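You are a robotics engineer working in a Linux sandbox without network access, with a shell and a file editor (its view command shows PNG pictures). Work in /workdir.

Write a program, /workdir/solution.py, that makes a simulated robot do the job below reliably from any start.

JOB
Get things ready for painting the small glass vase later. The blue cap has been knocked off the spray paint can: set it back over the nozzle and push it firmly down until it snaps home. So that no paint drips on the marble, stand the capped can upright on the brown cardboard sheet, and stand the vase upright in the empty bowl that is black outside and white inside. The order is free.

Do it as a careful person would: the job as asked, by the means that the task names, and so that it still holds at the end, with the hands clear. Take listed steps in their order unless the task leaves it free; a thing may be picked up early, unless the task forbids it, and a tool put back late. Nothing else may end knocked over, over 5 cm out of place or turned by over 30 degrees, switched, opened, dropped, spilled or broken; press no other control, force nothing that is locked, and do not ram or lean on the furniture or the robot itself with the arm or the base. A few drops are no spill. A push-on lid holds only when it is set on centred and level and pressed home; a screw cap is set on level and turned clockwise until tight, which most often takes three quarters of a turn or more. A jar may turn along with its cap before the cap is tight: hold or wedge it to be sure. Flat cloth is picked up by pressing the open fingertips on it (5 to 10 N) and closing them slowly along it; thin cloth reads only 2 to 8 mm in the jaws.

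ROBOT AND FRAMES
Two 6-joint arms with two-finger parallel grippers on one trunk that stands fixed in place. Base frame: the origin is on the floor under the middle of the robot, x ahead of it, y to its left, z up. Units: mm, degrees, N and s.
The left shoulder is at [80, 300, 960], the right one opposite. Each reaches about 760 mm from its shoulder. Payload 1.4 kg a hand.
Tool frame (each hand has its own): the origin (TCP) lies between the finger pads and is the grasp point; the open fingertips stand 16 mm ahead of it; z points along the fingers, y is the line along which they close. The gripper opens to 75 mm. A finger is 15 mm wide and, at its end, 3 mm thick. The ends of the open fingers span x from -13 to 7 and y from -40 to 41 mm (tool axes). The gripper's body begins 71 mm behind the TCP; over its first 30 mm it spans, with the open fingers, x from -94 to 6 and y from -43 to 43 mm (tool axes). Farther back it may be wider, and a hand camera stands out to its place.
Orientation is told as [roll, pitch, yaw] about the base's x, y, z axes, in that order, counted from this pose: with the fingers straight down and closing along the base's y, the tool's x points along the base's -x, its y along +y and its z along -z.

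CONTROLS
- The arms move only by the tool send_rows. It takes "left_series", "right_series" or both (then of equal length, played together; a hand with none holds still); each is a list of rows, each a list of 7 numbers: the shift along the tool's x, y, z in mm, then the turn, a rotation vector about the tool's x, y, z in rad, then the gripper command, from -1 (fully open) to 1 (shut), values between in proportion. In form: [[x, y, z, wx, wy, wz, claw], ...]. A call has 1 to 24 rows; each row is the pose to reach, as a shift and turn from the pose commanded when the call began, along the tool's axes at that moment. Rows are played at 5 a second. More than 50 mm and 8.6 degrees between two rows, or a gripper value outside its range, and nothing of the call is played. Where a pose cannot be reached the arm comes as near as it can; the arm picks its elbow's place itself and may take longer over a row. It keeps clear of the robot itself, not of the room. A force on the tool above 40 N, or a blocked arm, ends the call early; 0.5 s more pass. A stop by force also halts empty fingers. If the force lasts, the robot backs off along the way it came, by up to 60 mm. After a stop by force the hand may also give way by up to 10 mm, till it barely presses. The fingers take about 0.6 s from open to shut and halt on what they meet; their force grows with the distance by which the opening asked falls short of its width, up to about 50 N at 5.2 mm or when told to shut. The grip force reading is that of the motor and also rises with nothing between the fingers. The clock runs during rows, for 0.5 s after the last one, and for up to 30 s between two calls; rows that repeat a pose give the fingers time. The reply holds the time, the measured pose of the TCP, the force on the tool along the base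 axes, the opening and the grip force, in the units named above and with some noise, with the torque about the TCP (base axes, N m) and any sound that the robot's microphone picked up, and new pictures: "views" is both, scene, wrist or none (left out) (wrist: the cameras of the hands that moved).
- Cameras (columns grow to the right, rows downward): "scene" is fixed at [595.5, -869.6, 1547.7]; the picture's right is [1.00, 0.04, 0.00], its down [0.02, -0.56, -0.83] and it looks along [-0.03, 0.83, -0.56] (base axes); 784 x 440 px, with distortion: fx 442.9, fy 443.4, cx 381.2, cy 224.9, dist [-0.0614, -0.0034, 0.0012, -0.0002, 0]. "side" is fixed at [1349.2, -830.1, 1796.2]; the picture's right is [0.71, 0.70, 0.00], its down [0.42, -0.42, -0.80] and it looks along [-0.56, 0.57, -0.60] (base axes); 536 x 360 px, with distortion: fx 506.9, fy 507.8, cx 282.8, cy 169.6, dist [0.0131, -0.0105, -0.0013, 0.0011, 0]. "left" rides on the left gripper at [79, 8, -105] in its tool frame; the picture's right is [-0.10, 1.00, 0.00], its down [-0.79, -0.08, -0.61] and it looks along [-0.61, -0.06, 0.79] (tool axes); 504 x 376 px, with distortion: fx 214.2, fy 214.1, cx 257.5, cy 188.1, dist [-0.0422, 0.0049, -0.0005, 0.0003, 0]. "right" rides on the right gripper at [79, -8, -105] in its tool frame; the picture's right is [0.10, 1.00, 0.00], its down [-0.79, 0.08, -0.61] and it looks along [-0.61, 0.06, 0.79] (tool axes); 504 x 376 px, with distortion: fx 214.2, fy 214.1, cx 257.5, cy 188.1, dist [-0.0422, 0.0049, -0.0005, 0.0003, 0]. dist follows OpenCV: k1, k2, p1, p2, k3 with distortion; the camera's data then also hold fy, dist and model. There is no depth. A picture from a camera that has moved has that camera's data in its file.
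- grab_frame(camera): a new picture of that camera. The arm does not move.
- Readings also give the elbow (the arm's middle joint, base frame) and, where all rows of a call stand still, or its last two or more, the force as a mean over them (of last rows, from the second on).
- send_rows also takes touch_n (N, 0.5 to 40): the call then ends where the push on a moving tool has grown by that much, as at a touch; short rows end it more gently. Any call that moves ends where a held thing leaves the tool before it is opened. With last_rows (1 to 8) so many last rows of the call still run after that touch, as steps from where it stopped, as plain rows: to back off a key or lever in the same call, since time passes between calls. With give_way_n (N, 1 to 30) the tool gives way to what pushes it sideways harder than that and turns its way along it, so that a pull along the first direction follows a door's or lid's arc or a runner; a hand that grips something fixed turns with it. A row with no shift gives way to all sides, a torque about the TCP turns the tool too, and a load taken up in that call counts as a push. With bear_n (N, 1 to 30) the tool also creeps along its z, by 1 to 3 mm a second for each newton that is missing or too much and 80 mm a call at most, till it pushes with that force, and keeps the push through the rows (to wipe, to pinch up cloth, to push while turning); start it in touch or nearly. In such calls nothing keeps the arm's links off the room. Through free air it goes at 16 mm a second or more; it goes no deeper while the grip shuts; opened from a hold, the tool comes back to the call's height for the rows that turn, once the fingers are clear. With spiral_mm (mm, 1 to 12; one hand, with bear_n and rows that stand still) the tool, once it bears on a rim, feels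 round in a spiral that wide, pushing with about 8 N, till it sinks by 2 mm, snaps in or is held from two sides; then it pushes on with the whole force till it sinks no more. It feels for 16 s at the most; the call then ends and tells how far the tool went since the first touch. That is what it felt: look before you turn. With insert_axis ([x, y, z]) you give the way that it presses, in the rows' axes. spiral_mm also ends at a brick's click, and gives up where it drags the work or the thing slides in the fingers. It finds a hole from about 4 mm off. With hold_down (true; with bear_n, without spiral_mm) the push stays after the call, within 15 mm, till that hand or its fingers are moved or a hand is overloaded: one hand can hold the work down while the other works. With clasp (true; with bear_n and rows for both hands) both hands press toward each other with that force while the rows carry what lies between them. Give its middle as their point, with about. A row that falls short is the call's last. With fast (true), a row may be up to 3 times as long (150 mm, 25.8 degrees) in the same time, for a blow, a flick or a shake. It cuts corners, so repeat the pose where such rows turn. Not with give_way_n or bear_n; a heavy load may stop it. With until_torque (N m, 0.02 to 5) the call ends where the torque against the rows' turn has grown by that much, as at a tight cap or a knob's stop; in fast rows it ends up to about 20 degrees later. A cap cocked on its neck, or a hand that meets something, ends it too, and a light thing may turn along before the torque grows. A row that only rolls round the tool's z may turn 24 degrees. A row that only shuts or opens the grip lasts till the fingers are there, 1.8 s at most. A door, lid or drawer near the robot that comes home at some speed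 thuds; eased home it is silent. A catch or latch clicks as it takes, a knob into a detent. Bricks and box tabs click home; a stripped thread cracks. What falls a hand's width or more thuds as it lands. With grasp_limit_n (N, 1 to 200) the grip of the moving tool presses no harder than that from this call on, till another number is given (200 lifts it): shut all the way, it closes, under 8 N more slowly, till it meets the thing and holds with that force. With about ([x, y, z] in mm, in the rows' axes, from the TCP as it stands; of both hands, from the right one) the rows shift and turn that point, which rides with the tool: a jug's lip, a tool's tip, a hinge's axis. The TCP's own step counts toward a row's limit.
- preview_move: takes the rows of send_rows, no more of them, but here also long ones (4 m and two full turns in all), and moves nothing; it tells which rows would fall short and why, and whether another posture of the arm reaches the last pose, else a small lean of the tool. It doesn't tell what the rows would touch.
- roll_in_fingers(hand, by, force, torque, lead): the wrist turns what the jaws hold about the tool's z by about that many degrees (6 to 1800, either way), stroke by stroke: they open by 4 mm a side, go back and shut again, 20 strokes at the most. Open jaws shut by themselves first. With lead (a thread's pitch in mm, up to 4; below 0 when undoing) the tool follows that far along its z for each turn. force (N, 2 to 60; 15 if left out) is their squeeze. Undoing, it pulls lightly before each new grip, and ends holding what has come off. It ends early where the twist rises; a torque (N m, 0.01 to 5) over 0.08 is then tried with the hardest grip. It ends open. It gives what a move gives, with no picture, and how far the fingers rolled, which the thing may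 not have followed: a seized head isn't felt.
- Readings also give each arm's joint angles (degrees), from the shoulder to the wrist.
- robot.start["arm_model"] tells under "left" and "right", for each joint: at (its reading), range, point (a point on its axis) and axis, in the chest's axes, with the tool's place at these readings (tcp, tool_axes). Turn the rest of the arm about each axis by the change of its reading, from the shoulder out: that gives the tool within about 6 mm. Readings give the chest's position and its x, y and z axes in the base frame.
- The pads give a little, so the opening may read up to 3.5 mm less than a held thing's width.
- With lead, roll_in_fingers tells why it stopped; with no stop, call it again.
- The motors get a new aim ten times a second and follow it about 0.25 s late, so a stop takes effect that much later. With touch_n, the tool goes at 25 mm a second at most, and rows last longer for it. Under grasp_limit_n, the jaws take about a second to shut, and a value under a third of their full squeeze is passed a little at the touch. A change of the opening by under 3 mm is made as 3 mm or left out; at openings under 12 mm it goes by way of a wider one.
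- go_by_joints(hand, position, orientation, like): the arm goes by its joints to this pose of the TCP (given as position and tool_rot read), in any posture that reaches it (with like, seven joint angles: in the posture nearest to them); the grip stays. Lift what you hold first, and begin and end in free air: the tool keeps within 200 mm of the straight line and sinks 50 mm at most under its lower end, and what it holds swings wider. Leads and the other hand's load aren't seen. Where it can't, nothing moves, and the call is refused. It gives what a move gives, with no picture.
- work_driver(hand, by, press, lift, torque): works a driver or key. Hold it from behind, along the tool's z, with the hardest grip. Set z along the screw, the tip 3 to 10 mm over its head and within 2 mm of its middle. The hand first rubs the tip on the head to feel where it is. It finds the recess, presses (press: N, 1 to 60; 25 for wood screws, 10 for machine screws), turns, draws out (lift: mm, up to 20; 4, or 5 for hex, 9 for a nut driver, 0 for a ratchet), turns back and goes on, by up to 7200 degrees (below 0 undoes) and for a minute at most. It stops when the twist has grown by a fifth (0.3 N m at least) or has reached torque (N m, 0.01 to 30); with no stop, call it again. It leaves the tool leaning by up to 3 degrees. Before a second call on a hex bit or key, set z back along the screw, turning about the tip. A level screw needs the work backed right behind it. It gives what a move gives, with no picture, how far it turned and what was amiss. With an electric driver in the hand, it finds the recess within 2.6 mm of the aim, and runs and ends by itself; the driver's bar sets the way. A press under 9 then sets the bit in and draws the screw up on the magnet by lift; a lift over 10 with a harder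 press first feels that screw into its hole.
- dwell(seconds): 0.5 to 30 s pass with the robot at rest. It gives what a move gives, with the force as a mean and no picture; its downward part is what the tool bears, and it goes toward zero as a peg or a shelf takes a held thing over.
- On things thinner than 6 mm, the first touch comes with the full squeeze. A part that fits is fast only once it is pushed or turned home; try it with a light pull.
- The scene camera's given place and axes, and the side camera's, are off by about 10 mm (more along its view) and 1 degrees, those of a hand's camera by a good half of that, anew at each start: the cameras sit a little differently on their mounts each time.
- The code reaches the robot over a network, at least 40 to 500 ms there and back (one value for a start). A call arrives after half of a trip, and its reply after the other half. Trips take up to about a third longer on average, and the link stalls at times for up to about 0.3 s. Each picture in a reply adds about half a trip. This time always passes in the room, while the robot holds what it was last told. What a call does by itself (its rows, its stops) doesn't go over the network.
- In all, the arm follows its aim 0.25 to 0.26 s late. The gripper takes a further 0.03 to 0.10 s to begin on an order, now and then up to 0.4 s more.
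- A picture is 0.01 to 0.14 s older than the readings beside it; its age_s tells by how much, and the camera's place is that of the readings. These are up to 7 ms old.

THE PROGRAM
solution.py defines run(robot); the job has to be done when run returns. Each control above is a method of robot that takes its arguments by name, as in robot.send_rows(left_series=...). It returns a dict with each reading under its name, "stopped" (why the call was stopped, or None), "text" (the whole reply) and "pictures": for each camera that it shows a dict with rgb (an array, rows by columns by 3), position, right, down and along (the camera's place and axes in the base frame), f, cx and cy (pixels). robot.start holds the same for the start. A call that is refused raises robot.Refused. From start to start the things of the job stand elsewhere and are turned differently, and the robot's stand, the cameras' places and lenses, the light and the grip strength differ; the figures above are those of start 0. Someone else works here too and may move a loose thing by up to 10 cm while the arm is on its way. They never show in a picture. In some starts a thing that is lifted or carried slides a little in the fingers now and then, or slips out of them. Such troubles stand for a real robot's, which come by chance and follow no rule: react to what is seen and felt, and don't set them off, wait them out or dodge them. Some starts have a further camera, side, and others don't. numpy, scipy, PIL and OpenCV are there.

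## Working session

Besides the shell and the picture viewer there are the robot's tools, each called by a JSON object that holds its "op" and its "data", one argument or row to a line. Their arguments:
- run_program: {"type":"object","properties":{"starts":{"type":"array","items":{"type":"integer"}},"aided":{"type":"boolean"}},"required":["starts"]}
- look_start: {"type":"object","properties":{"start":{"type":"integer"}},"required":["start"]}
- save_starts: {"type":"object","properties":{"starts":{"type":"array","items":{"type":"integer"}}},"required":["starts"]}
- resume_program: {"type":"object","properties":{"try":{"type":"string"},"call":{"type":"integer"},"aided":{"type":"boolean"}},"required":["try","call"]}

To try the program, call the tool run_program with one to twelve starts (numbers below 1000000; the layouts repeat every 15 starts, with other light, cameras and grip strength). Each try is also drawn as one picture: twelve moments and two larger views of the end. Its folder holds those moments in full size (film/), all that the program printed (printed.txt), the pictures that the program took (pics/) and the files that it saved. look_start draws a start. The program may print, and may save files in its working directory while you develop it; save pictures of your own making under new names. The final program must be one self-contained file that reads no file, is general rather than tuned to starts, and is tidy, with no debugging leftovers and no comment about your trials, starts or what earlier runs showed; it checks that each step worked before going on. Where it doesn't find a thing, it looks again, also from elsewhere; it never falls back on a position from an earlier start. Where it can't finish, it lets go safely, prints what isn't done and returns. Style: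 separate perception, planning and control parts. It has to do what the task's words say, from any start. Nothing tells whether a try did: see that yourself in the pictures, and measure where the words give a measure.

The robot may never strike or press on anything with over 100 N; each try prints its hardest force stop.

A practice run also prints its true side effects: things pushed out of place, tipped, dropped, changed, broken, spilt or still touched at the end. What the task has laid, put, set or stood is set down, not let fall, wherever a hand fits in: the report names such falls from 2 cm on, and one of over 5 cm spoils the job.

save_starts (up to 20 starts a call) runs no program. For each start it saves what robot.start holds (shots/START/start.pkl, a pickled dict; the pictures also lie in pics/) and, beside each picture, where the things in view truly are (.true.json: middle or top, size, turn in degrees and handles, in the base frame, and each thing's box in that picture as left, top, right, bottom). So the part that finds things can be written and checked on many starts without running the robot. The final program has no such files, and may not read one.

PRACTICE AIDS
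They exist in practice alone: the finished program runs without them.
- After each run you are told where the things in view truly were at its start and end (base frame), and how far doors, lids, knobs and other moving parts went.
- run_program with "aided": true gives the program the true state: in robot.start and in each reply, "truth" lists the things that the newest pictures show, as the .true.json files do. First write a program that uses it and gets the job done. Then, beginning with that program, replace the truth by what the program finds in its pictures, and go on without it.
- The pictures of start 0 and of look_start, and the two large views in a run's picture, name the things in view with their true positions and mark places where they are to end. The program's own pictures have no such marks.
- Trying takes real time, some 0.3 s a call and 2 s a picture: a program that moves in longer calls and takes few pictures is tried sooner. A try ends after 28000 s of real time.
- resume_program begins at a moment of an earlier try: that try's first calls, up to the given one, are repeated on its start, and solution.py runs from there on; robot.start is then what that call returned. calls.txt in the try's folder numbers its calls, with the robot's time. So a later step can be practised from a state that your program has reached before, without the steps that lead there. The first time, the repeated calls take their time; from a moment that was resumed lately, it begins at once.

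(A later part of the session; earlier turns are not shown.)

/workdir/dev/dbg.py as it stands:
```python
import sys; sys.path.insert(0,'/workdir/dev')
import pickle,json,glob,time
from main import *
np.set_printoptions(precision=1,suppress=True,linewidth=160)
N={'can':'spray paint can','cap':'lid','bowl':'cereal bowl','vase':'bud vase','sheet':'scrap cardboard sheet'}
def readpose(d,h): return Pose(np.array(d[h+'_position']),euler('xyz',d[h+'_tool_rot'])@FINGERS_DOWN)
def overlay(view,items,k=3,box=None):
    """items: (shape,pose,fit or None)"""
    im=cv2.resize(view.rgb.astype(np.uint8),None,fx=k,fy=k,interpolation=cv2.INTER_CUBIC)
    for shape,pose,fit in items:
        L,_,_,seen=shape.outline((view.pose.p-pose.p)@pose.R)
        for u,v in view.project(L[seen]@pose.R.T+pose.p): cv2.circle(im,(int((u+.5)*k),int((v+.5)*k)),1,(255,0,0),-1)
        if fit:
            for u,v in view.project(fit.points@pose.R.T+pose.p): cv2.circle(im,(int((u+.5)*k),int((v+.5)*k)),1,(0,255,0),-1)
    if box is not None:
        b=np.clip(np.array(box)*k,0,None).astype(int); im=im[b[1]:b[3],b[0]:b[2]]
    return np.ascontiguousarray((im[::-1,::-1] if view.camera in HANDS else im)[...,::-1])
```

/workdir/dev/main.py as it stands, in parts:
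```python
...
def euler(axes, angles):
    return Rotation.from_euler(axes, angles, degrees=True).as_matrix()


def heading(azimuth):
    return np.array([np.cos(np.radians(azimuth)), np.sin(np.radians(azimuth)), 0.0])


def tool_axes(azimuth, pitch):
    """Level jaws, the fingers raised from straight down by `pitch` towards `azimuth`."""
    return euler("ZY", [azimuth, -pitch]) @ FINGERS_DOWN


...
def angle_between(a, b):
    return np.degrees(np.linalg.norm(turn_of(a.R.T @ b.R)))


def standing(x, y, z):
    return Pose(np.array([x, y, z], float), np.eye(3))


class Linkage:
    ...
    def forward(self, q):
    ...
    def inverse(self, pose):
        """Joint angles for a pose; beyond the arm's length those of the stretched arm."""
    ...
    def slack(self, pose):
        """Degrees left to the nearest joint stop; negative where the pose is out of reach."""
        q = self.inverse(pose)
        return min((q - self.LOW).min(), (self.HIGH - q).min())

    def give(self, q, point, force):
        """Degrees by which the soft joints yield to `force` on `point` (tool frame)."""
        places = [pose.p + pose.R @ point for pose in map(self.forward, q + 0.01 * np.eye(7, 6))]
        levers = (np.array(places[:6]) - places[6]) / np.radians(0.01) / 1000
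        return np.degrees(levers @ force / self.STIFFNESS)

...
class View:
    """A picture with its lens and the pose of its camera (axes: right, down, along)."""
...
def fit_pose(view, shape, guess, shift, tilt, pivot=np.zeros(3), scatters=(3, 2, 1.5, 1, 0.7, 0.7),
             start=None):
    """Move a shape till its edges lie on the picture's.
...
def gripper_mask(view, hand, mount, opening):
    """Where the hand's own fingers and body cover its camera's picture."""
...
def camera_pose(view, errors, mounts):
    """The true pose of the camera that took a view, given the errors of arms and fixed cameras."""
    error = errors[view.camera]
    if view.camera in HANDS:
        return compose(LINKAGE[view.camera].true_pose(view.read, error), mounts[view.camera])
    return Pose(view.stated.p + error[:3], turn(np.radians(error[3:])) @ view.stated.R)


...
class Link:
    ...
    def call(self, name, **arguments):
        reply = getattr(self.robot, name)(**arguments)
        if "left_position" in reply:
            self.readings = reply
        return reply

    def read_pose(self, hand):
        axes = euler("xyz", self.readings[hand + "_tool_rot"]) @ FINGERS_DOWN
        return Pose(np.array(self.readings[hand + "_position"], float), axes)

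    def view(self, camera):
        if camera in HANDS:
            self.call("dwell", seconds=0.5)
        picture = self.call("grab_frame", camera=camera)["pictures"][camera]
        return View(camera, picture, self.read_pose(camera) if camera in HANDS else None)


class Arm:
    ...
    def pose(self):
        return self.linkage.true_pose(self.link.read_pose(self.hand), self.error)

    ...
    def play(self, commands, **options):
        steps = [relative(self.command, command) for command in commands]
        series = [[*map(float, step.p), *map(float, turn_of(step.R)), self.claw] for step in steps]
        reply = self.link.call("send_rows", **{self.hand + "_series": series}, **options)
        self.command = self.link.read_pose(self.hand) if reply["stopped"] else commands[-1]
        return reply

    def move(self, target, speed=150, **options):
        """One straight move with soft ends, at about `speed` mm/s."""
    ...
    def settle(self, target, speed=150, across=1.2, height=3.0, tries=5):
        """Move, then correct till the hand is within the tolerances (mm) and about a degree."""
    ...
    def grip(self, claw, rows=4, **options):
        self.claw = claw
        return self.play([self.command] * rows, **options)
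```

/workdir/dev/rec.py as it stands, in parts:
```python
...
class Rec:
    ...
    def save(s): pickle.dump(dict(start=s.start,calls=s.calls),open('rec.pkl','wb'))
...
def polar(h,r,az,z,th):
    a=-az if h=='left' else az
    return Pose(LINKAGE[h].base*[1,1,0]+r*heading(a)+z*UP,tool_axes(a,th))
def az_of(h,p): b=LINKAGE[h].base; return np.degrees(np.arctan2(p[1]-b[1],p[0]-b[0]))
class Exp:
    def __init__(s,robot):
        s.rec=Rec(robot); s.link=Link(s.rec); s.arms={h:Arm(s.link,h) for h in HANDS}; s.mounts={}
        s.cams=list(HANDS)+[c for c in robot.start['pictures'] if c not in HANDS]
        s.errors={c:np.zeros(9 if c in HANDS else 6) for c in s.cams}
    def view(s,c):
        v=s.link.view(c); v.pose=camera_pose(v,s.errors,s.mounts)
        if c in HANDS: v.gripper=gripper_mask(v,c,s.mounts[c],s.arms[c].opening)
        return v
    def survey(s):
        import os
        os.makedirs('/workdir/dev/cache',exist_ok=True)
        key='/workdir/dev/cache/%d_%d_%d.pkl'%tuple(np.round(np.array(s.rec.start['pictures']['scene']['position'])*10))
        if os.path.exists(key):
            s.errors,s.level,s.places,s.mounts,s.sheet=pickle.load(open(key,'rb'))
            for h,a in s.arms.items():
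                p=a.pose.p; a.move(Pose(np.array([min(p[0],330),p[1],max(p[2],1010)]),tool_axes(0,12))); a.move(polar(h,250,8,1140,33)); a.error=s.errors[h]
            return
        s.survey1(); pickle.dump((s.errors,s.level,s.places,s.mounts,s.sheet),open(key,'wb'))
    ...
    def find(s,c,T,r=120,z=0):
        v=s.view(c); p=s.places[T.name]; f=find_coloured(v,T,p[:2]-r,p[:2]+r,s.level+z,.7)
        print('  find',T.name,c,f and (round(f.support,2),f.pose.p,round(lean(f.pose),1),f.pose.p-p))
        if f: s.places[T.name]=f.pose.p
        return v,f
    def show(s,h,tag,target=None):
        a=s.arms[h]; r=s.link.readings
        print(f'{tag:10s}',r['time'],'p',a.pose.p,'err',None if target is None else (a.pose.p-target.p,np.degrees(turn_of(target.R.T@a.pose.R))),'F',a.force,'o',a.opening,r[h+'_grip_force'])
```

```bash
cd /workdir; cat runs/010_start4/printed.txt | sed 's/np.float64//g; s/array//g' | cut -c1-230 | head -34; ls runs/010_start4/pics | tail -30 | grep png | tr '\n' ' '
```

```text
sightings 22 kept 22 t 13.0 0.8 level 911.1066224008579
left [-0.5  0.2 -0.8  3.4 -0.8 -2.8  4.9 -4.9 -1.6]
right [-1.2 -0.3  0.2  1.9 -0.9 -1.1  2.   3.3 -0.5]
glass [(0.43, ([556. ,  72. , 911.1])), (0.28, ([ 522. , -158. ,  911.1])), (0.26, ([464. , -24. , 911.1]))] t 5.4 18.3
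can [ 523.1 -157.7  911.1] [-7.9 -2.7]
cap [463.1 -22.7 911.1] [-6.9 -2.7]
bowl [543.1 250.8 911.1] [-4.9 -3.2]
sheet [ 536.  -347.5  908. ] [-9.  -2.5]
vase [556.   72.  911.1] [-5. -4.]
  find can right ((0.95), ([ 525.6, -159.6,  910.7]), (0.2), ([ 2.5, -1.9, -0.4]))
  find can right ((0.93), ([ 527.5, -158.6,  910.2]), (0.2), ([ 1.9,  1.1, -0.4]))
  find can right ((0.91), ([ 527.6, -157.8,  910.7]), (0.0), ([0.1, 0.8, 0.5]))
  find can right ((0.75), ([ 527.3, -158.6,  911.3]), (0.2), ([-0.3, -0.8,  0.6]))
lift       90.5 p [ 533.8 -156.8 1061. ] err (([-0.3, -0.4, -2.3]), ([0.1, 0.3, 0. ])) F [ 0.3 -0.5 -6.9] o 65.0 26.2
carry      94.2 p [ 541.9 -348.1 1062.6] err (([-0.1, -0. ,  0.8]), ([ 0.2, -0. ,  0.1])) F [-1.4 -0.2 -5.1] o 65.0 26.5
  find can right ((0.89), ([ 535.7, -348.9,  913.9]), (0.1), ([-0.3, -1.4, -0.8]))
{'name': 'spray paint can', 'centre': [542.0, -344.0, 1002.0], 'size': [66.0, 66.0, 177.0], 'yaw': -123.0, 'tilt': 0, 'foot_top_z': [913.0, 1090.0]}
  find cap right ((1.0), ([464. , -22.7, 912.4]), (0.3), ([0.9, 0. , 1.3]))
cap        116.9 p [388.8 -73.1 993.3] err (([-1. ,  0.5, -1.2]), ([ 0. ,  0.2, -0.1])) F [-0.5  0.1  1.7] o 74.9 0.0
  find cap right ((1.0), ([467.5, -21.1, 911.2]), (0.5), ([ 3.5,  1.6, -1.3]))
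cap        121.9 p [427.  -49.7 955.6] err (([ 0.8, -0.4,  0.5]), ([ 0.1, -0.1,  0.2])) F [0.2 1.1 1. ] o 74.9 0.0
  find cap right ((1.0), ([469.1, -22.9, 912. ]), (0.4), ([ 1.7, -1.8,  0.8]))
cap        126.1 p [473.7 -18.9 944.7] err (([-0.4,  0.6,  0.7]), ([-0. , -0.2, -0.1])) F [-4.4 -3.8 -1.9] o 74.9 0.1
  find cap right ((1.0), ([468.4, -23.9, 912.3]), (0.9), ([-0.8, -1. ,  0.3]))
grip       130.1 p [473.4 -18.5 945. ] err None F [-2.5 -2.  -0.1] o 57.3 9.1
lift       136.3 p [ 471.6  -18.2 1004.4] err (([-1.8,  0.3, -0.6]), ([-0.4,  0.4, -0.1])) F [-5.5 -3.9 -3.7] o 57.0 10.6
in hand 0.5616438356164384 [ 1.6 -1.3 -0.2] [ 0.9  0.3 57.3] {'name': 'lid', 'centre': [468.0, -19.0, 992.0], 'size': [68.0, 68.0, 46.0], 'yaw': -91.0, 'tilt': 0, 'foot_top_z': [969.0, 1016.0]}
near       147.2 p [ 452.4 -337.4 1152.7] err (([-0.4, -0.7,  0.8]), ([0.2, 0.1, 0.3])) F [-6.3  1.4 -7.3] o 56.6 8.7
  both ((0.57), ([ 443.9, -340.2, 1119.6]), ([0.6, 0.9])) ((0.94), ([ 532. , -348.3,  914.9]), ([ 0.1, -0. ])) rel [-88.6   8.2 204.5] true [-91.   11.  206.5] 1
z205       155.3 p [ 542.  -344.3 1152.5] err (([ 3. ,  0.9, -0.3]), ([-0.1, -0.3, -0.1])) F [ 4.9 -1.   3.8] o 56.6 8.4
  both ((0.59), ([ 533.4, -347.5, 1119.4]), ([0.3, 1.1])) None rel None true [ -1.    3.  204.5] 1
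z200       159.5 p [ 539.7 -346.1 1149.4] err (([ 0.6, -0.9,  1.6]), ([-0.1, -0.3,  0.1])) F [2.6 0.1 3.1] o 56.6 9.1
  both ((0.61), ([ 531.3, -349. , 1116.2]), ([0.3, 0.8])) None rel None true [ -3.    4.  201.5] 1
z185       163.0 p [ 539.6 -344.3 1130.9] err (([ 0.5,  1. , -2. ]), ([-0.1,  0. , -0.1])) F [ 6.6 -0.8  3.6] o 63.4 15.3
081_right.png 087_right.png 092_right.png 101_right.png 109_right.png 117_right.png 123_right.png 126_right.png 129_right.png 133_right.png 136_right.png 139_right.png 142_right.png 147_right.png 148_scene.png 
```

```bash
cd /workdir; python - <<'E'
import cv2,numpy as np
d='runs/010_start4/pics/'
im=[cv2.imread(d+f'{n}_right.png')[::-1,::-1] for n in('101','109','117','123','129','147')]
cv2.imwrite('pics/m.png',np.vstack([np.hstack(im[:3]),np.hstack(im[3:])]))
E
```

```text
(no output)
```

View /workdir/pics/m.png

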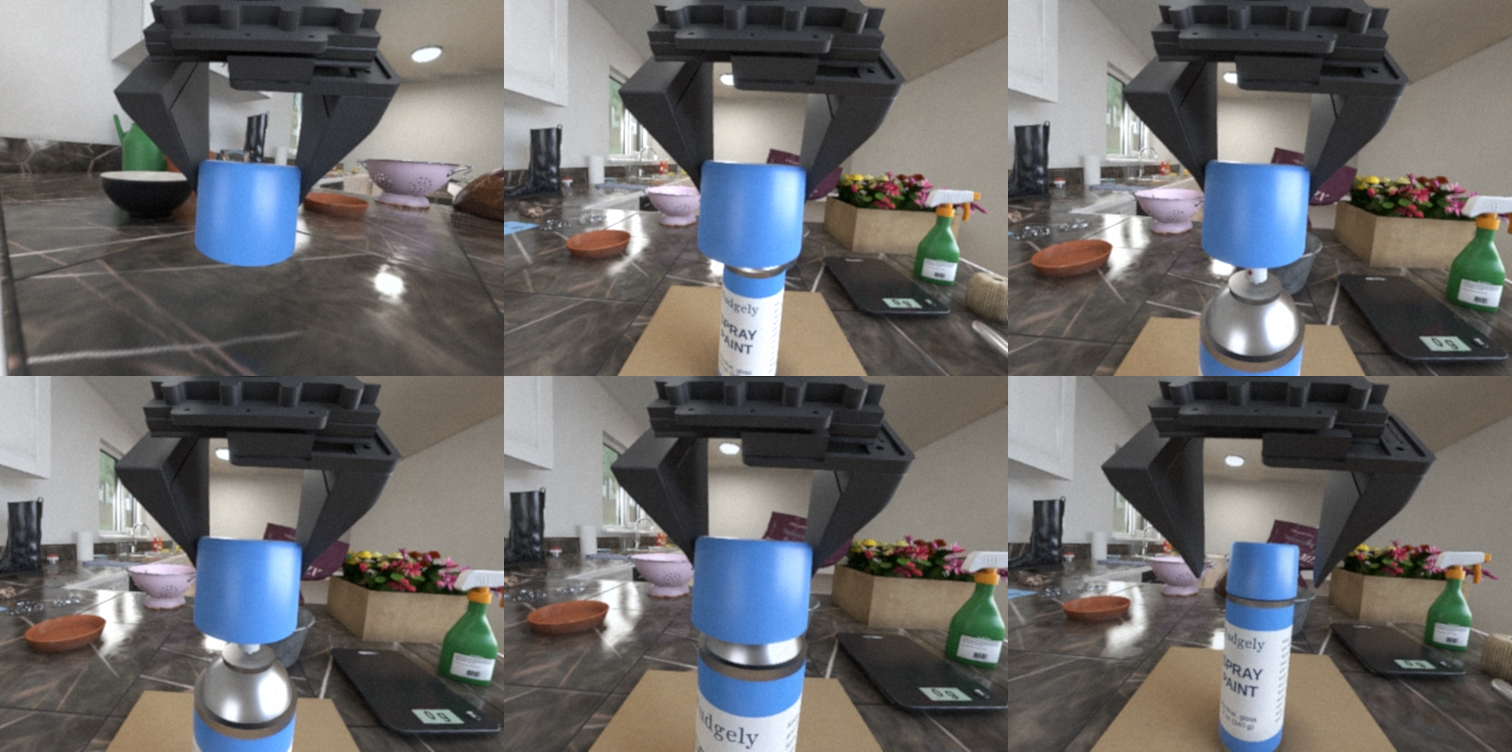

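```bash
cd /workdir/dev; cat >> rec.py <<'E'
    def dump(s):
        s.rec.save(); pickle.dump({h:(a.error,a.command,a.bias,a.claw,a.load) for h,a in s.arms.items()}|dict(errors=s.errors,level=s.level,places=s.places,mounts=s.mounts,sheet=s.sheet,cams=s.cams),open('state.pkl','wb'))
    def restore(s,run):
        d=pickle.load(open(f'/workdir/runs/{run}/state.pkl','rb'))
        for h,a in s.arms.items(): a.error,a.command,a.bias,a.claw,a.load=d[h]
        s.errors,s.level,s.places,s.mounts,s.sheet=(d[k] for k in('errors','level','places','mounts','sheet'))
E
sed -i "s/for c in robot.start\['pictures'\] if/for c in robot.start.get('pictures',()) if/" rec.py
cat > x5.py <<'E'
import sys; sys.path.insert(0,'/workdir/dev')
from rec import *
def run(robot):
    e=Exp(robot); e.restore('010_start4')
    try: go(e)
    finally: e.dump()
TIP=np.array([7,0,15.])
def go(e):
    h='right'; a=e.arms[h]; e.find(h,CAN,z=3.5); p=e.places['can']; az=az_of(h,p); R=tool_axes(az,45)
    at=lambda z,back=0:Pose(p+z*UP-back*heading(az)-R@TIP,R)
    a.move(at(225,80)); a.grip(0.5,grasp_limit_n=200); a.settle(at(215)); a.move(at(200),15); e.show(h,'touch')
    P=a.pose; q=a.joints
    for F in range(2,20):
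        r=a.play([a.linkage.forward(q-a.linkage.give(q,TIP,F*UP))]*2); e.link.call('grab_frame',camera=h); T=e.rec.truth
        print(F,a.pose.p-P.p,a.force,T['lid']['foot_top_z'],T['lid']['tilt'],T['lid']['centre'],T['spray paint can']['tilt'],[k for k in r if not k.startswith(('left','right','chest'))])
        if r['stopped']: break
    a.play([a.linkage.forward(q-a.linkage.give(q,TIP,F*UP)) for F in(15,11,7,3,0)]); a.move(at(225)); a.move(at(225,80)); a.grip(OPEN);a.move(at(195,80)); e.view(h)
E
cp x5.py ../solution.py; tail -3 ../runs/010_start4/calls.txt
```

```text
124 183.6 s dwell
125 183.8 s grab_frame
126 184.1 s grab_frame
```

{"op": "resume_program", "data": {
  "try": "010_start4",
  "call": 126,
  "aided": true
}}

```text
start 4: the program ran to its end; ended at 226 s after 49 calls; force stops 0; side effects: none; picture: runs/011_start4/film.png
truly, at the start (base frame, mm): spray paint can middle [531.0, -155.0, 998.0], turned -101.0 degrees; spray card top [545.0, -345.0, 913.0], turned 0.0 degrees; bud vase middle [561.0, 76.0, 968.0], turned 90.0 degrees; cereal bowl middle [548.0, 254.0, 944.0], turned 147.0 degrees; scrap cardboard sheet middle [545.0, -345.0, 912.0], turned 0.0 degrees; lid middle [470.0, -20.0, 933.0], turned -90.0 degrees; spray button middle [531.0, -155.0, 1096.0], slid to -0.0 (shut 0.0, open 3.0); left pot cupboard door middle [402.0, 381.0, 484.0], turned to 0.0 degrees (shut 0.0, open 108.0)
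truly, at the end (base frame, mm): spray paint can middle [542.0, -344.0, 1002.0], turned -123.0 degrees; spray card top [545.0, -345.0, 913.0], turned 0.0 degrees; bud vase middle [561.0, 76.0, 968.0], turned 90.0 degrees; cereal bowl middle [548.0, 254.0, 944.0], turned 147.0 degrees; spray button middle [542.0, -344.0, 1100.0], slid to -0.0 (shut 0.0, open 3.0); lid middle [542.0, -344.0, 1092.0], turned -139.0 degrees; scrap cardboard sheet middle [545.0, -345.0, 912.0], turned 0.0 degrees; potting scoop middle [500.0, -700.0, 931.0], turned 0.0 degrees; top tool unit drawer middle [599.0, -567.0, 771.0], slid to 0.0 (shut 0.0, open 475.0)
truly, parts that move: spray button slides from 0 (shut) to 3 (open) mm: -0 at the start, -0 to -0 on the way, -0 at the end; left pot cupboard door turns from 0 (shut) to 108 (open) degrees: 0 at the start, 0 to 0 on the way, 0 at the end; top tool unit drawer slides from 0 (shut) to 475 (open) mm: 0 at the start, 0 to 0 on the way, 0 at the end; kitchen scale tare button slides from 0 (shut) to 2 (open) mm: -0 at the start, -0 to -0 on the way, -0 at the end
ray([ 533.8, -346.8,  915.1]), np.float64(0.1), array([ 0. ,  0.3, -0.2]))
touch      192.6 p [ 529.6 -346.6 1132.7] err None F [ 5.4 -0.8  5.2] o 18.9 0.1
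2 [ 0.2  0.3 -0.9] [ 2.6 -0.5  4.1] [1069.0, 1115.0] 0 [542.0, -344.0, 1092.0] 0 ['stopped', 'text', 'time', 'truth', 'pictures']
3 [ 0.4  0.5 -1.4] [2.1 0.1 4.3] [1069.0, 1115.0] 0 [542.0, -344.0, 1092.0] 0 ['stopped', 'text', 'time', 'truth', 'pictures']
4 [ 0.7 -0.4 -1.4] [ 3.2 -0.1  7.5] [1069.0, 1115.0] 0 [542.0, -344.0, 1092.0] 0 ['stopped', 'text', 'time', 'truth', 'pictures']
5 [ 0.5 -0.3 -1.8] [1.4 0.3 5.6] [1069.0, 1115.0] 0 [542.0, -344.0, 1092.0] 0 ['stopped', 'text', 'time', 'truth', 'pictures']
6 [ 0.3  0.2 -2.3] [ 2.5 -0.7  8.8] [1069.0, 1115.0] 0 [542.0, -344.0, 1092.0] 0 ['stopped', 'text', 'time', 'truth', 'pictures']
7 [-0.  -0.5 -2.8] [-4.9 -0.4  2.5] [1069.0, 1115.0] 0 [542.0, -344.0, 1092.0] 0 ['stopped', 'text', 'time', 'truth', 'pictures']
8 [-1.  -0.4 -2.8] [ 4.8 -0.1 10.7] [1069.0, 1115.0] 0 [542.0, -344.0, 1092.0] 0 ['stopped', 'text', 'time', 'truth', 'pictures']
9 [-1.6 -0.8 -3.2] [-3.7  0.   4.8] [1069.0, 1115.0] 0 [541.0, -344.0, 1092.0] 0 ['stopped', 'text', 'time', 'truth', 'pictures']
10 [-1.5 -0.8 -3.3] [ 4.3  0.3 12.7] [1069.0, 1115.0] 0 [541.0, -344.0, 1092.0] 0 ['stopped', 'text', 'time', 'truth', 'pictures']
11 [-1.9  0.  -4.7] [ 0.2  0.1 11. ] [1069.0, 1115.0] 0 [541.0, -344.0, 1092.0] 0 ['stopped', 'text', 'time', 'truth', 'pictures']
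12 [-2.6 -0.2 -5. ] [-0.2 -0.1 10.8] [1069.0, 1115.0] 0 [541.0, -344.0, 1092.0] 0 ['stopped', 'text', 'time', 'truth', 'pictures']
13 [-2.8  0.1 -5.4] [-4.3  0.5  8.4] [1069.0, 1115.0] 0 [541.0, -344.0, 1092.0] 0 ['stopped', 'text', 'time', 'truth', 'pictures']
14 [-2.6  0.4 -6.1] [-4.2  0.1  8.4] [1069.0, 1115.0] 0 [541.0, -344.0, 1092.0] 0 ['stopped', 'text', 'time', 'truth', 'pictures']
15 [-2.8 -0.7 -6.1] [-0.3  0.  13.5] [1069.0, 1115.0] 0 [541.0, -344.0, 1092.0] 0 ['stopped', 'text', 'time', 'truth', 'pictures']
16 [-3.  -0.3 -6.4] [-1.5  0.7 13.1] [1069.0, 1115.0] 0 [541.0, -344.0, 1092.0] 0 ['stopped', 'text', 'time', 'truth', 'pictures']
17 [-2.8  0.5 -6.7] [-0.5 -1.  14.7] [1069.0, 1115.0] 0 [541.0, -344.0, 1092.0] 0 ['stopped', 'text', 'time', 'truth', 'pictures']
18 [-3.4  0.1 -8.9] [ 1.4  0.1 16.7] [1069.0, 1115.0] 0 [541.0, -344.0, 1092.0] 0 ['stopped', 'text', 'time', 'truth', 'pictures']
19 [-3.4  0.4 -9.4] [-0.7  0.1 15.4] [1069.0, 1115.0] 0 [541.0, -344.0, 1092.0] 0 ['stopped', 'text', 'time', 'truth', 'pictures']
```

```bash
cd /workdir/dev; cat > x5.py <<'E'
import sys; sys.path.insert(0,'/workdir/dev')
from rec import *
def run(robot):
    e=Exp(robot); e.restore('010_start4')
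    try: go(e)
    finally: e.dump()
TIP=np.array([7,0,15.])
def go(e):
    h='right'; a=e.arms[h]; e.find(h,CAN,z=3.5); p=e.places['can']; az=az_of(h,p); R=tool_axes(az,45)
    at=lambda z,back=0:Pose(p+z*UP-back*heading(az)-R@TIP,R)
    a.move(at(225,80)); a.grip(0.5,grasp_limit_n=200); a.settle(at(215)); a.move(at(200),15); e.show(h,'touch')
    P=a.pose; q=a.joints; cmd=lambda F:a.linkage.forward(q-a.linkage.give(q,TIP,F*UP))
    a.play([cmd(F) for F in range(2,19,2)])
    for F in range(20,46,2):
        r=a.play([cmd(F)]*2); e.link.call('grab_frame',camera=h); T=e.rec.truth
        print(F,a.pose.p-P.p,a.force,T['lid']['foot_top_z'],T['lid']['tilt'],T['lid']['centre'],T['spray paint can']['tilt'],angle_between(cmd(F),e.link.read_pose(h)).round(1))
        if r['stopped']: break
    else: a.play([cmd(F) for F in range(40,-1,-4)])
    a.move(at(225)); a.move(at(225,80)); a.grip(OPEN);a.move(at(195,80)); e.view(h)
E
cp x5.py ../solution.py
```

```text
(no output)
```

{"op": "resume_program", "data": {
  "try": "010_start4",
  "call": 126,
  "aided": true
}}

```text
start 4: the program ran to its end; ended at 208 s after 19 calls; force stops 0; side effects: none; picture: runs/012_start4/film.png
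truly, at the start (base frame, mm): spray paint can middle [531.0, -155.0, 998.0], turned -101.0 degrees; spray card top [545.0, -345.0, 913.0], turned 0.0 degrees; bud vase middle [561.0, 76.0, 968.0], turned 90.0 degrees; cereal bowl middle [548.0, 254.0, 944.0], turned 147.0 degrees; scrap cardboard sheet middle [545.0, -345.0, 912.0], turned 0.0 degrees; lid middle [470.0, -20.0, 933.0], turned -90.0 degrees; spray button middle [531.0, -155.0, 1096.0], slid to -0.0 (shut 0.0, open 3.0); left pot cupboard door middle [402.0, 381.0, 484.0], turned to 0.0 degrees (shut 0.0, open 108.0)
truly, at the end (base frame, mm): spray paint can middle [542.0, -344.0, 1002.0], turned -123.0 degrees; spray card top [545.0, -345.0, 913.0], turned 0.0 degrees; bud vase middle [561.0, 76.0, 968.0], turned 90.0 degrees; cereal bowl middle [548.0, 254.0, 944.0], turned 147.0 degrees; lid middle [542.0, -344.0, 1092.0], turned -140.0 degrees; scrap cardboard sheet middle [545.0, -345.0, 912.0], turned 0.0 degrees; potting scoop middle [500.0, -700.0, 931.0], turned 0.0 degrees; top tool unit drawer middle [599.0, -567.0, 771.0], slid to 0.0 (shut 0.0, open 475.0)
truly, parts that move: spray button slides from 0 (shut) to 3 (open) mm: -0 at the start, -0 to -0 on the way, -0 at the end; left pot cupboard door turns from 0 (shut) to 108 (open) degrees: 0 at the start, 0 to 0 on the way, 0 at the end; top tool unit drawer slides from 0 (shut) to 475 (open) mm: 0 at the start, 0 to 0 on the way, 0 at the end; kitchen scale tare button slides from 0 (shut) to 2 (open) mm: -0 at the start, -0 to -0 on the way, -0 at the end
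  find can right (np.float64(0.94), array([ 533.8, -346.8,  915. ]), np.float64(0.0), array([ 0.1,  0.3, -0.3]))
touch      192.4 p [ 529.9 -346.1 1132.8] err None F [ 4.8 -0.4  4.4] o 18.9 0.1
20 [-4.1  0.1 -9.9] [-0.7 -0.7 16.8] [1069.0, 1115.0] 0 [541.0, -344.0, 1092.0] 0 27.4
22 [ -4.3  -0.3 -10.4] [ 0.9 -0.1 21.1] [1069.0, 1115.0] 0 [541.0, -344.0, 1092.0] 0 30.2
   >> 12 199.3 ['stopped in row 2 (right hand): the arm was blocked (hand on something outside); the commanded pose is now the measured one']
24 [ 3.9 -1.4 -1.3] [-0.4 -0.3  1.4] [1069.0, 1115.0] 0 [542.0, -344.0, 1092.0] 0 36.0
```

```bash
cd /workdir/dev; python - <<'E'
s=open('x5.py').read()
i=s.index("    a.play([cmd(F) for F in range(2,19,2)])"); j=s.index("    a.move(at(225)); a.move")
s=s[:i]+'''    for top in range(24,50,3):
        r=a.play([cmd(F) for F in np.r_[np.linspace(0,top,11)[1:],[top]*4,np.linspace(top,3,10)[1:]]]); e.link.call('grab_frame',camera=h); T=e.rec.truth
        print(top,a.pose.p-P.p,a.force,T['lid']['foot_top_z'],T['lid']['tilt'],T['lid']['centre'],T['spray paint can']['tilt'])
        if r['stopped'] or T['lid']['foot_top_z'][0]<1068: break
    print(r['text'][-300:],{k:v for k,v in r.items() if not k.startswith(('left','right','chest','text','truth','pictures'))})
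'''+s[j:]
open('x5.py','w').write(s)
E
cp x5.py ../solution.py
```

```text
(no output)
```

{"op": "resume_program", "data": {
  "try": "010_start4",
  "call": 126,
  "aided": true
}}

```text
start 4: the program ran to its end; ended at 225 s after 22 calls; force stops 0; side effects: none; picture: runs/013_start4/film.png
truly, at the start (base frame, mm): spray paint can middle [531.0, -155.0, 998.0], turned -101.0 degrees; spray card top [545.0, -345.0, 913.0], turned 0.0 degrees; bud vase middle [561.0, 76.0, 968.0], turned 90.0 degrees; cereal bowl middle [548.0, 254.0, 944.0], turned 147.0 degrees; scrap cardboard sheet middle [545.0, -345.0, 912.0], turned 0.0 degrees; lid middle [470.0, -20.0, 933.0], turned -90.0 degrees; spray button middle [531.0, -155.0, 1096.0], slid to -0.0 (shut 0.0, open 3.0); left pot cupboard door middle [402.0, 381.0, 484.0], turned to 0.0 degrees (shut 0.0, open 108.0)
truly, at the end (base frame, mm): spray paint can middle [541.0, -344.0, 1002.0], turned -123.0 degrees; spray card top [545.0, -345.0, 913.0], turned 0.0 degrees; bud vase middle [561.0, 76.0, 968.0], turned 90.0 degrees; cereal bowl middle [548.0, 254.0, 944.0], turned 147.0 degrees; lid middle [541.0, -344.0, 1091.0], turned -140.0 degrees; scrap cardboard sheet middle [545.0, -345.0, 912.0], turned 0.0 degrees; potting scoop middle [500.0, -700.0, 931.0], turned 0.0 degrees; top tool unit drawer middle [599.0, -567.0, 771.0], slid to 0.0 (shut 0.0, open 475.0)
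truly, parts that move: spray button slides from 0 (shut) to 3 (open) mm: -0 at the start, -0 to -0 on the way, -0 at the end; left pot cupboard door turns from 0 (shut) to 108 (open) degrees: 0 at the start, 0 to 0 on the way, 0 at the end; top tool unit drawer slides from 0 (shut) to 475 (open) mm: 0 at the start, 0 to 0 on the way, 0 at the end; kitchen scale tare button slides from 0 (shut) to 2 (open) mm: -0 at the start, -0 to -0 on the way, -0 at the end
  find can right (np.float64(0.94), array([ 533.8, -346.8,  915. ]), np.float64(0.0), array([ 0.1,  0.3, -0.3]))
touch      192.4 p [ 531.2 -346.3 1132.9] err None F [ 7.3 -0.7  6.7] o 18.9 0.1
24 [ 1.3 -1.2 -1.9] [-3.7  0.3 -1. ] [1069.0, 1115.0] 0 [542.0, -344.0, 1092.0] 0
   >> 9 203.3 ['heard: snap']
27 [-2.2 -0.  -2.6] [ 2.9 -0.1  6. ] [1068.0, 1114.0] 0 [542.0, -344.0, 1091.0] 0
30 [ 1.9 -0.1 -2.9] [-3.4 -0.3 -1. ] [1068.0, 1114.0] 0 [542.0, -344.0, 1091.0] 0
33 [-1.7 -0.4 -2.7] [-2.6  0.4 -0.6] [1068.0, 1114.0] 0 [541.0, -344.0, 1091.0] 0
   >> 15 217.8 ['right hand out of reach, approached as far as the arm can: row 10 (row 10: joint 4 at its end (1 is at the shoulder); short by 4.0 mm and 2.0 degrees)', 'stopped in row 11 (right hand): the arm was blocked (hand on something outside); the commanded pose is now the measured one']
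36 [13.8 -1.7 -1.9] [-0.1  0.2  1.9] [1068.0, 1114.0] 0 [541.0, -344.0, 1091.0] 0
ow a turn about the tool's z of: [120.0, -120.0]
chest position: [0.0, 0.1, 960.1]
chest axes: [[1.0, 0.0001, -0.0001], [-0.0001, 1.0, 0.0], [0.0001, 0.0, 1.0]]
stops so far: 1
stopped in row 11 (right hand): the arm was blocked (hand on something outside); the commanded pose is now the measured one {'stopped': 'stopped in row 11 (right hand): the arm was blocked (hand on something outside); the commanded pose is now the measured one', 'time': 217.8, 'stops so far': 1, 'stopped in row 11 (right hand)': 'the arm was blocked (hand on something outside); the commanded pose is now the measured one'}
```

```bash
cd /workdir/dev; cat > t12.py <<'E'
from rec import *
from t10 import jac
np.set_printoptions(precision=2,suppress=True,linewidth=180)
L=LINKAGE['right']; TIP=np.array([7,0,15.]); K=L.STIFFNESS
def Jp(q):
    P=[p.p+p.R@TIP for p in map(L.forward,q+0.01*np.eye(7,6))]
    return ((np.array(P[:6])-P[6])/np.radians(0.01)/1000).T
for r in(430,480,540,600):
  for th in(45,55,65,75,82):
    R=tool_axes(0,th); P=Pose(np.array([60+r,-300,1115.])-R@TIP,R); q=L.inverse(P)
    if L.slack(P)<0: continue
    F=np.array([0,0,32.]); J=Jp(q)
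    G=np.array([(Jp(q+0.1*e)-J).T@F/np.radians(0.1) for e in np.eye(6)]).T
    Ke=np.diag(K)-G; C=J@np.linalg.inv(Ke)@J.T; S=np.linalg.inv(C)/1000
    M=np.linalg.inv(C)@J@np.linalg.inv(Ke)  # force per joint torque error
    tau=J.T@F; qc=q-L.give(q,TIP,40*UP)
    print(r,th,'q',q[1:4].round(),'qc40',qc[1:4].round(),'Sxx %.2f Syy %.2f'%(S[0,0],S[1,1]),'Fx per 10%% k',0.1*M[0,1:4]*tau[1:4],'Fx fric',M[0,1:4]*[.8,.9,.14], 'lag',angle_between(L.forward(qc),P).round())
E
python t12.py
```

```text
430 45 q [ 8. 69. 57.] qc40 [20. 80. 90.] Sxx 0.24 Syy 0.11 Fx per 10%% k [-1.44 -0.4   1.85] Fx fric [ 0.88  0.31 -0.56] lag 55.0
430 55 q [-2. 87. 40.] qc40 [ 10. 100.  81.] Sxx 0.37 Syy 0.13 Fx per 10%% k [-1.93 -0.58  2.51] Fx fric [ 1.17  0.39 -0.61] lag 65.0
430 65 q [-10. 103.  22.] qc40 [  1. 116.  71.] Sxx 0.57 Syy 0.14 Fx per 10%% k [-2.57 -0.67  3.24] Fx fric [ 1.57  0.41 -0.68] lag 73.0
430 75 q [-17. 116.   5.] qc40 [ -5. 130.  59.] Sxx 0.91 Syy 0.15 Fx per 10%% k [-3.51 -0.49  3.99] Fx fric [ 2.14  0.28 -0.75] lag 79.0
430 82 q [-19. 125.  -8.] qc40 [ -8. 139.  49.] Sxx 1.28 Syy 0.16 Fx per 10%% k [-4.41  0.05  4.36] Fx fric [ 2.69 -0.03 -0.78] lag 82.0
480 45 q [22. 52. 61.] qc40 [35. 63. 94.] Sxx 0.22 Syy 0.11 Fx per 10%% k [-1.53 -0.31  1.84] Fx fric [ 0.83  0.24 -0.56] lag 57.0
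480 55 q [ 9. 76. 40.] qc40 [22. 88. 82.] Sxx 0.34 Syy 0.12 Fx per 10%% k [-2.05 -0.45  2.51] Fx fric [ 1.12  0.3  -0.61] lag 66.0
480 65 q [ 0. 93. 22.] qc40 [ 14. 106.  70.] Sxx 0.53 Syy 0.13 Fx per 10%% k [-2.76 -0.48  3.25] Fx fric [ 1.5   0.3  -0.68] lag 74.0
480 75 q [ -6. 108.   3.] qc40 [  8. 122.  56.] Sxx 0.85 Syy 0.14 Fx per 10%% k [-3.78 -0.21  3.99] Fx fric [ 2.06  0.12 -0.75] lag 81.0
480 82 q [ -8. 116. -10.] qc40 [  5. 131.  46.] Sxx 1.20 Syy 0.15 Fx per 10%% k [-4.74  0.42  4.32] Fx fric [ 2.58 -0.24 -0.77] lag 84.0
540 55 q [25. 55. 45.] qc40 [39. 67. 87.] Sxx 0.31 Syy 0.11 Fx per 10%% k [-2.16 -0.36  2.52] Fx fric [ 1.04  0.24 -0.61] lag 68.0
540 65 q [14. 78. 23.] qc40 [29. 91. 71.] Sxx 0.48 Syy 0.12 Fx per 10%% k [-2.92 -0.36  3.28] Fx fric [ 1.41  0.22 -0.68] lag 76.0
540 75 q [ 8. 94.  3.] qc40 [ 22. 108.  57.] Sxx 0.78 Syy 0.13 Fx per 10%% k [-4.03 -0.04  4.07] Fx fric [ 1.94  0.02 -0.76] lag 82.0
540 82 q [  5. 104. -11.] qc40 [ 20. 118.  46.] Sxx 1.12 Syy 0.13 Fx per 10%% k [-5.06  0.61  4.46] Fx fric [ 2.43 -0.34 -0.79] lag 85.0
600 65 q [30. 56. 30.] qc40 [46. 69. 78.] Sxx 0.44 Syy 0.11 Fx per 10%% k [-3.   -0.34  3.34] Fx fric [ 1.29  0.21 -0.7 ] lag 78.0
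600 75 q [21. 77.  7.] qc40 [38. 91. 60.] Sxx 0.73 Syy 0.11 Fx per 10%% k [-4.19 -0.04  4.23] Fx fric [ 1.8   0.02 -0.79] lag 84.0
600 82 q [18. 88. -8.] qc40 [ 35. 102.  48.] Sxx 1.07 Syy 0.12 Fx per 10%% k [-5.33  0.57  4.76] Fx fric [ 2.3  -0.32 -0.85] lag 87.0
```

```bash
cd /workdir/dev; cat > x6.py <<'E'
import sys; sys.path.insert(0,'/workdir/dev')
from rec import *
def run(robot):
    e=Exp(robot)
    try: go(e)
    finally: e.dump()
def go(e):
    e.survey(); h='right'; a=e.arms[h]
    for th,z0 in((30,940),(52,945),(60,958),(70,975),(80,995)):
        P=lambda z:Pose(np.array([600,-345,z],float),tool_axes(0,th))
        a.move(P(z0+40)); a.settle(P(z0+5)); out=[]
        for k in range(7):
            a.move(P(z0-5*k),20); p=a.pose; out.append((round(p.p[2],1),round(np.degrees(np.arccos(-p.R[2,2])),1)))
        print(th,np.array(out).T); a.move(P(z0+40))
        if th==70: e.view('scene'); e.view('side')
    def at(T,H,th,back=0,up=0):
        p=e.places[T]; az=az_of(h,p); return Pose(p+(H+up)*UP-back*heading(az),tool_axes(az,th))
    D=lambda b,u:at('cap',32,45,b,u)
    a.move(polar(h,300,0,1170,50)); a.move(polar(h,300,30,1170,50)); a.move(D(150,150)); e.find(h,CAP)
    for back,up in((90,50),(50,12),(-6,0)):
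        a.settle(D(back,up),80); e.find(h,CAP)
    for lim,claw in((2,1),(4,1),(6,1),(8,1),(200,1-2*64/75),(200,1-2*61/75)):
        a.grip(claw,10,grasp_limit_n=lim); v=e.view(h); f=fit_pose(v,CAP.fine,standing(*e.places['cap']),5,4,UP*25)
        print(lim,round(claw,2),a.opening,e.link.readings[h+'_grip_force'],round(f.support,2),f.pose.p-e.places['cap']); a.grip(OPEN)
    a.move(D(90,50))
E
cp x6.py ../solution.py
```

```text
(no output)
```

{"op": "run_program", "data": {
  "starts": [4],
  "aided": true
}}

```text
start 4: the program ran to its end; ended at 152 s after 105 calls; force stops 0; side effects: none; picture: runs/014_start4/film.png
truly, at the start (base frame, mm): spray paint can middle [531.0, -155.0, 998.0], turned -101.0 degrees; spray card top [545.0, -345.0, 913.0], turned 0.0 degrees; bud vase middle [561.0, 76.0, 968.0], turned 90.0 degrees; cereal bowl middle [548.0, 254.0, 944.0], turned 147.0 degrees; scrap cardboard sheet middle [545.0, -345.0, 912.0], turned 0.0 degrees; lid middle [470.0, -20.0, 933.0], turned -90.0 degrees; spray button middle [531.0, -155.0, 1096.0], slid to -0.0 (shut 0.0, open 3.0); left pot cupboard door middle [402.0, 381.0, 484.0], turned to 0.0 degrees (shut 0.0, open 108.0)
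truly, at the end (base frame, mm): spray paint can middle [531.0, -155.0, 998.0], turned -101.0 degrees; spray card top [555.0, -346.0, 913.0], turned 0.0 degrees; bud vase middle [561.0, 76.0, 968.0], turned 90.0 degrees; cereal bowl middle [548.0, 254.0, 944.0], turned 147.0 degrees; lid middle [471.0, -19.0, 933.0], turned -90.0 degrees; spray button middle [531.0, -155.0, 1096.0], slid to -0.0 (shut 0.0, open 3.0); scrap cardboard sheet middle [555.0, -346.0, 912.0], turned 0.0 degrees
truly, parts that move: spray button slides from 0 (shut) to 3 (open) mm: -0 at the start, -0 to -0 on the way, -0 at the end; left pot cupboard door turns from 0 (shut) to 108 (open) degrees: 0 at the start, 0 to 0 on the way, 0 at the end; top tool unit drawer slides from 0 (shut) to 475 (open) mm: 0 at the start, 0 to 0 on the way, 0 at the end; kitchen scale tare button slides from 0 (shut) to 2 (open) mm: -0 at the start, -0 to -0 on the way, -0 at the end; second tool unit drawer slides from 0 (shut) to 475 (open) mm: 0 at the start, 0 to 0 on the way, 0 at the end
30 [[939.9 933.5 932.9 932.3 931.9 931.6 930.8]
 [ 30.1  29.9  30.3  30.7  30.8  31.5  31.9]]
52 [[946.7 940.6 935.1 930.6 929.9 929.3 929. ]
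 [ 52.2  52.1  52.1  52.1  53.   54.1  54.6]]
60 [[958.9 953.1 948.5 944.2 942.4 941.3 940.6]
 [ 60.2  60.1  60.1  60.2  60.3  60.4  60.6]]
70 [[976.2 969.8 968.9 968.9 970.  970.5 972. ]
 [ 70.1  70.1  70.4  70.7  71.4  71.9  72.8]]
80 [[ 995.9  995.2  996.6  997.8  999.1 1000.5 1000.3]
 [  80.1   80.7   81.6   82.3   83.3   84.3   84.6]]
  find cap right (np.float64(1.0), array([464.2, -22.8, 911.7]), np.float64(0.3), array([ 1.1, -0.2,  0.6]))
  find cap right (np.float64(1.0), array([467.6, -20.7, 911.7]), np.float64(0.6), array([3.4, 2.2, 0.1]))
  find cap right (np.float64(1.0), array([468. , -21.5, 912.4]), np.float64(0.4), array([ 0.3, -0.9,  0.6]))
  find cap right (np.float64(1.0), array([468.2, -23.6, 912.1]), np.float64(1.1), array([ 0.2, -2.1, -0.3]))
2 1 63.4 1.1 0.87 [ 3.1  3.1 -0.3]
4 1 59.5 4.8 0.77 [ 8.9  7.8 -2.7]
6 1 60.2 4.4 0.79 [ 8.2  7.1 -2.6]
8 1 57.9 8.0 0.68 [11.5  9.3 -3.4]
   >> 97 140.9 ['stopped in row 4 (right hand): the held thing left the tool; the commanded pose is now the measured one']
200 -0.71 64.0 0.5 0.95 [ 2.4  2.5 -0.3]
200 -0.63 61.4 2.1 0.82 [ 6.4  5.9 -1.7]
```

```bash
cd /workdir/dev; cat > t13.py <<'E'
from rec import *
np.set_printoptions(precision=2,suppress=True,linewidth=180)
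run='/workdir/runs/014_start4'
d=pickle.load(open(run+'/rec.pkl','rb')); st=pickle.load(open(run+'/state.pkl','rb'))
class Squashed:
    def __init__(s,shape,scale): s.shape,s.scale,s.colour=shape,np.array(scale),shape.colour
    def outline(s,eye):
        p,t,o,seen=s.shape.outline(eye/s.scale); return p*s.scale,t*s.scale,o/s.scale,seen
V=[]
for n,k,r in d['calls']:
    if 'right_position' in r: last=r
    if n=='grab_frame' and k['camera']=='right':
        v=View('right',r['pictures']['right'],readpose(last,'right')); v.pose=camera_pose(v,st['errors'],st['mounts']); v.gripper=gripper_mask(v,'right',st['mounts']['right'],last['right_opening']); V.append((v,last['right_opening']))
p=st['places']['cap']; R=euler('z',az_of('right',p)); ims=[]
for v,o in V[-7:]:
    best=[]
    for sy in np.arange(.8,1.011,.01):
        for sx in np.arange(.96,1.17,.02):
            f=fit_pose(v,Squashed(CAP.fine,(sx,sy,1)),Pose(p,R),1.5,1,UP*25,scatters=(2,1,.7))
            best.append((f.weights.sum()-np.sum(((f.pose.p-p)@R*[1,0,1])**2),sx,sy,f))
    b=max(best,key=lambda b:b[0]); print(o,'sx %.2f sy %.2f'%b[1:3],round(b[3].support,2),(b[3].pose.p-p)@R, 'width',round(b[2]*66,1))
    ims.append(overlay(v,[(Squashed(CAP.fine,(b[1],b[2],1)),b[3].pose,b[3])],2,(170,90,350,240)))
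cv2.imwrite('/workdir/pics/m.png',np.hstack(ims[:5]))
E
python t13.py
```

```text
74.9 sx 1.04 sy 1.01 1.0 [ 1.15  0.04 -0.02] width 66.7
63.4 sx 1.02 sy 0.97 1.0 [0.79 0.63 0.7 ] width 64.0
59.5 sx 0.98 sy 0.91 1.0 [-0.01  0.76  0.83] width 60.1
60.2 sx 1.02 sy 0.93 1.0 [1.49 0.75 0.07] width 61.4
57.9 sx 0.98 sy 0.89 1.0 [0.04 0.33 0.26] width 58.7
64.0 sx 1.00 sy 0.98 0.99 [1.   0.69 0.34] width 64.7
61.4 sx 1.00 sy 0.94 1.0 [1.11 0.85 0.96] width 62.0
```

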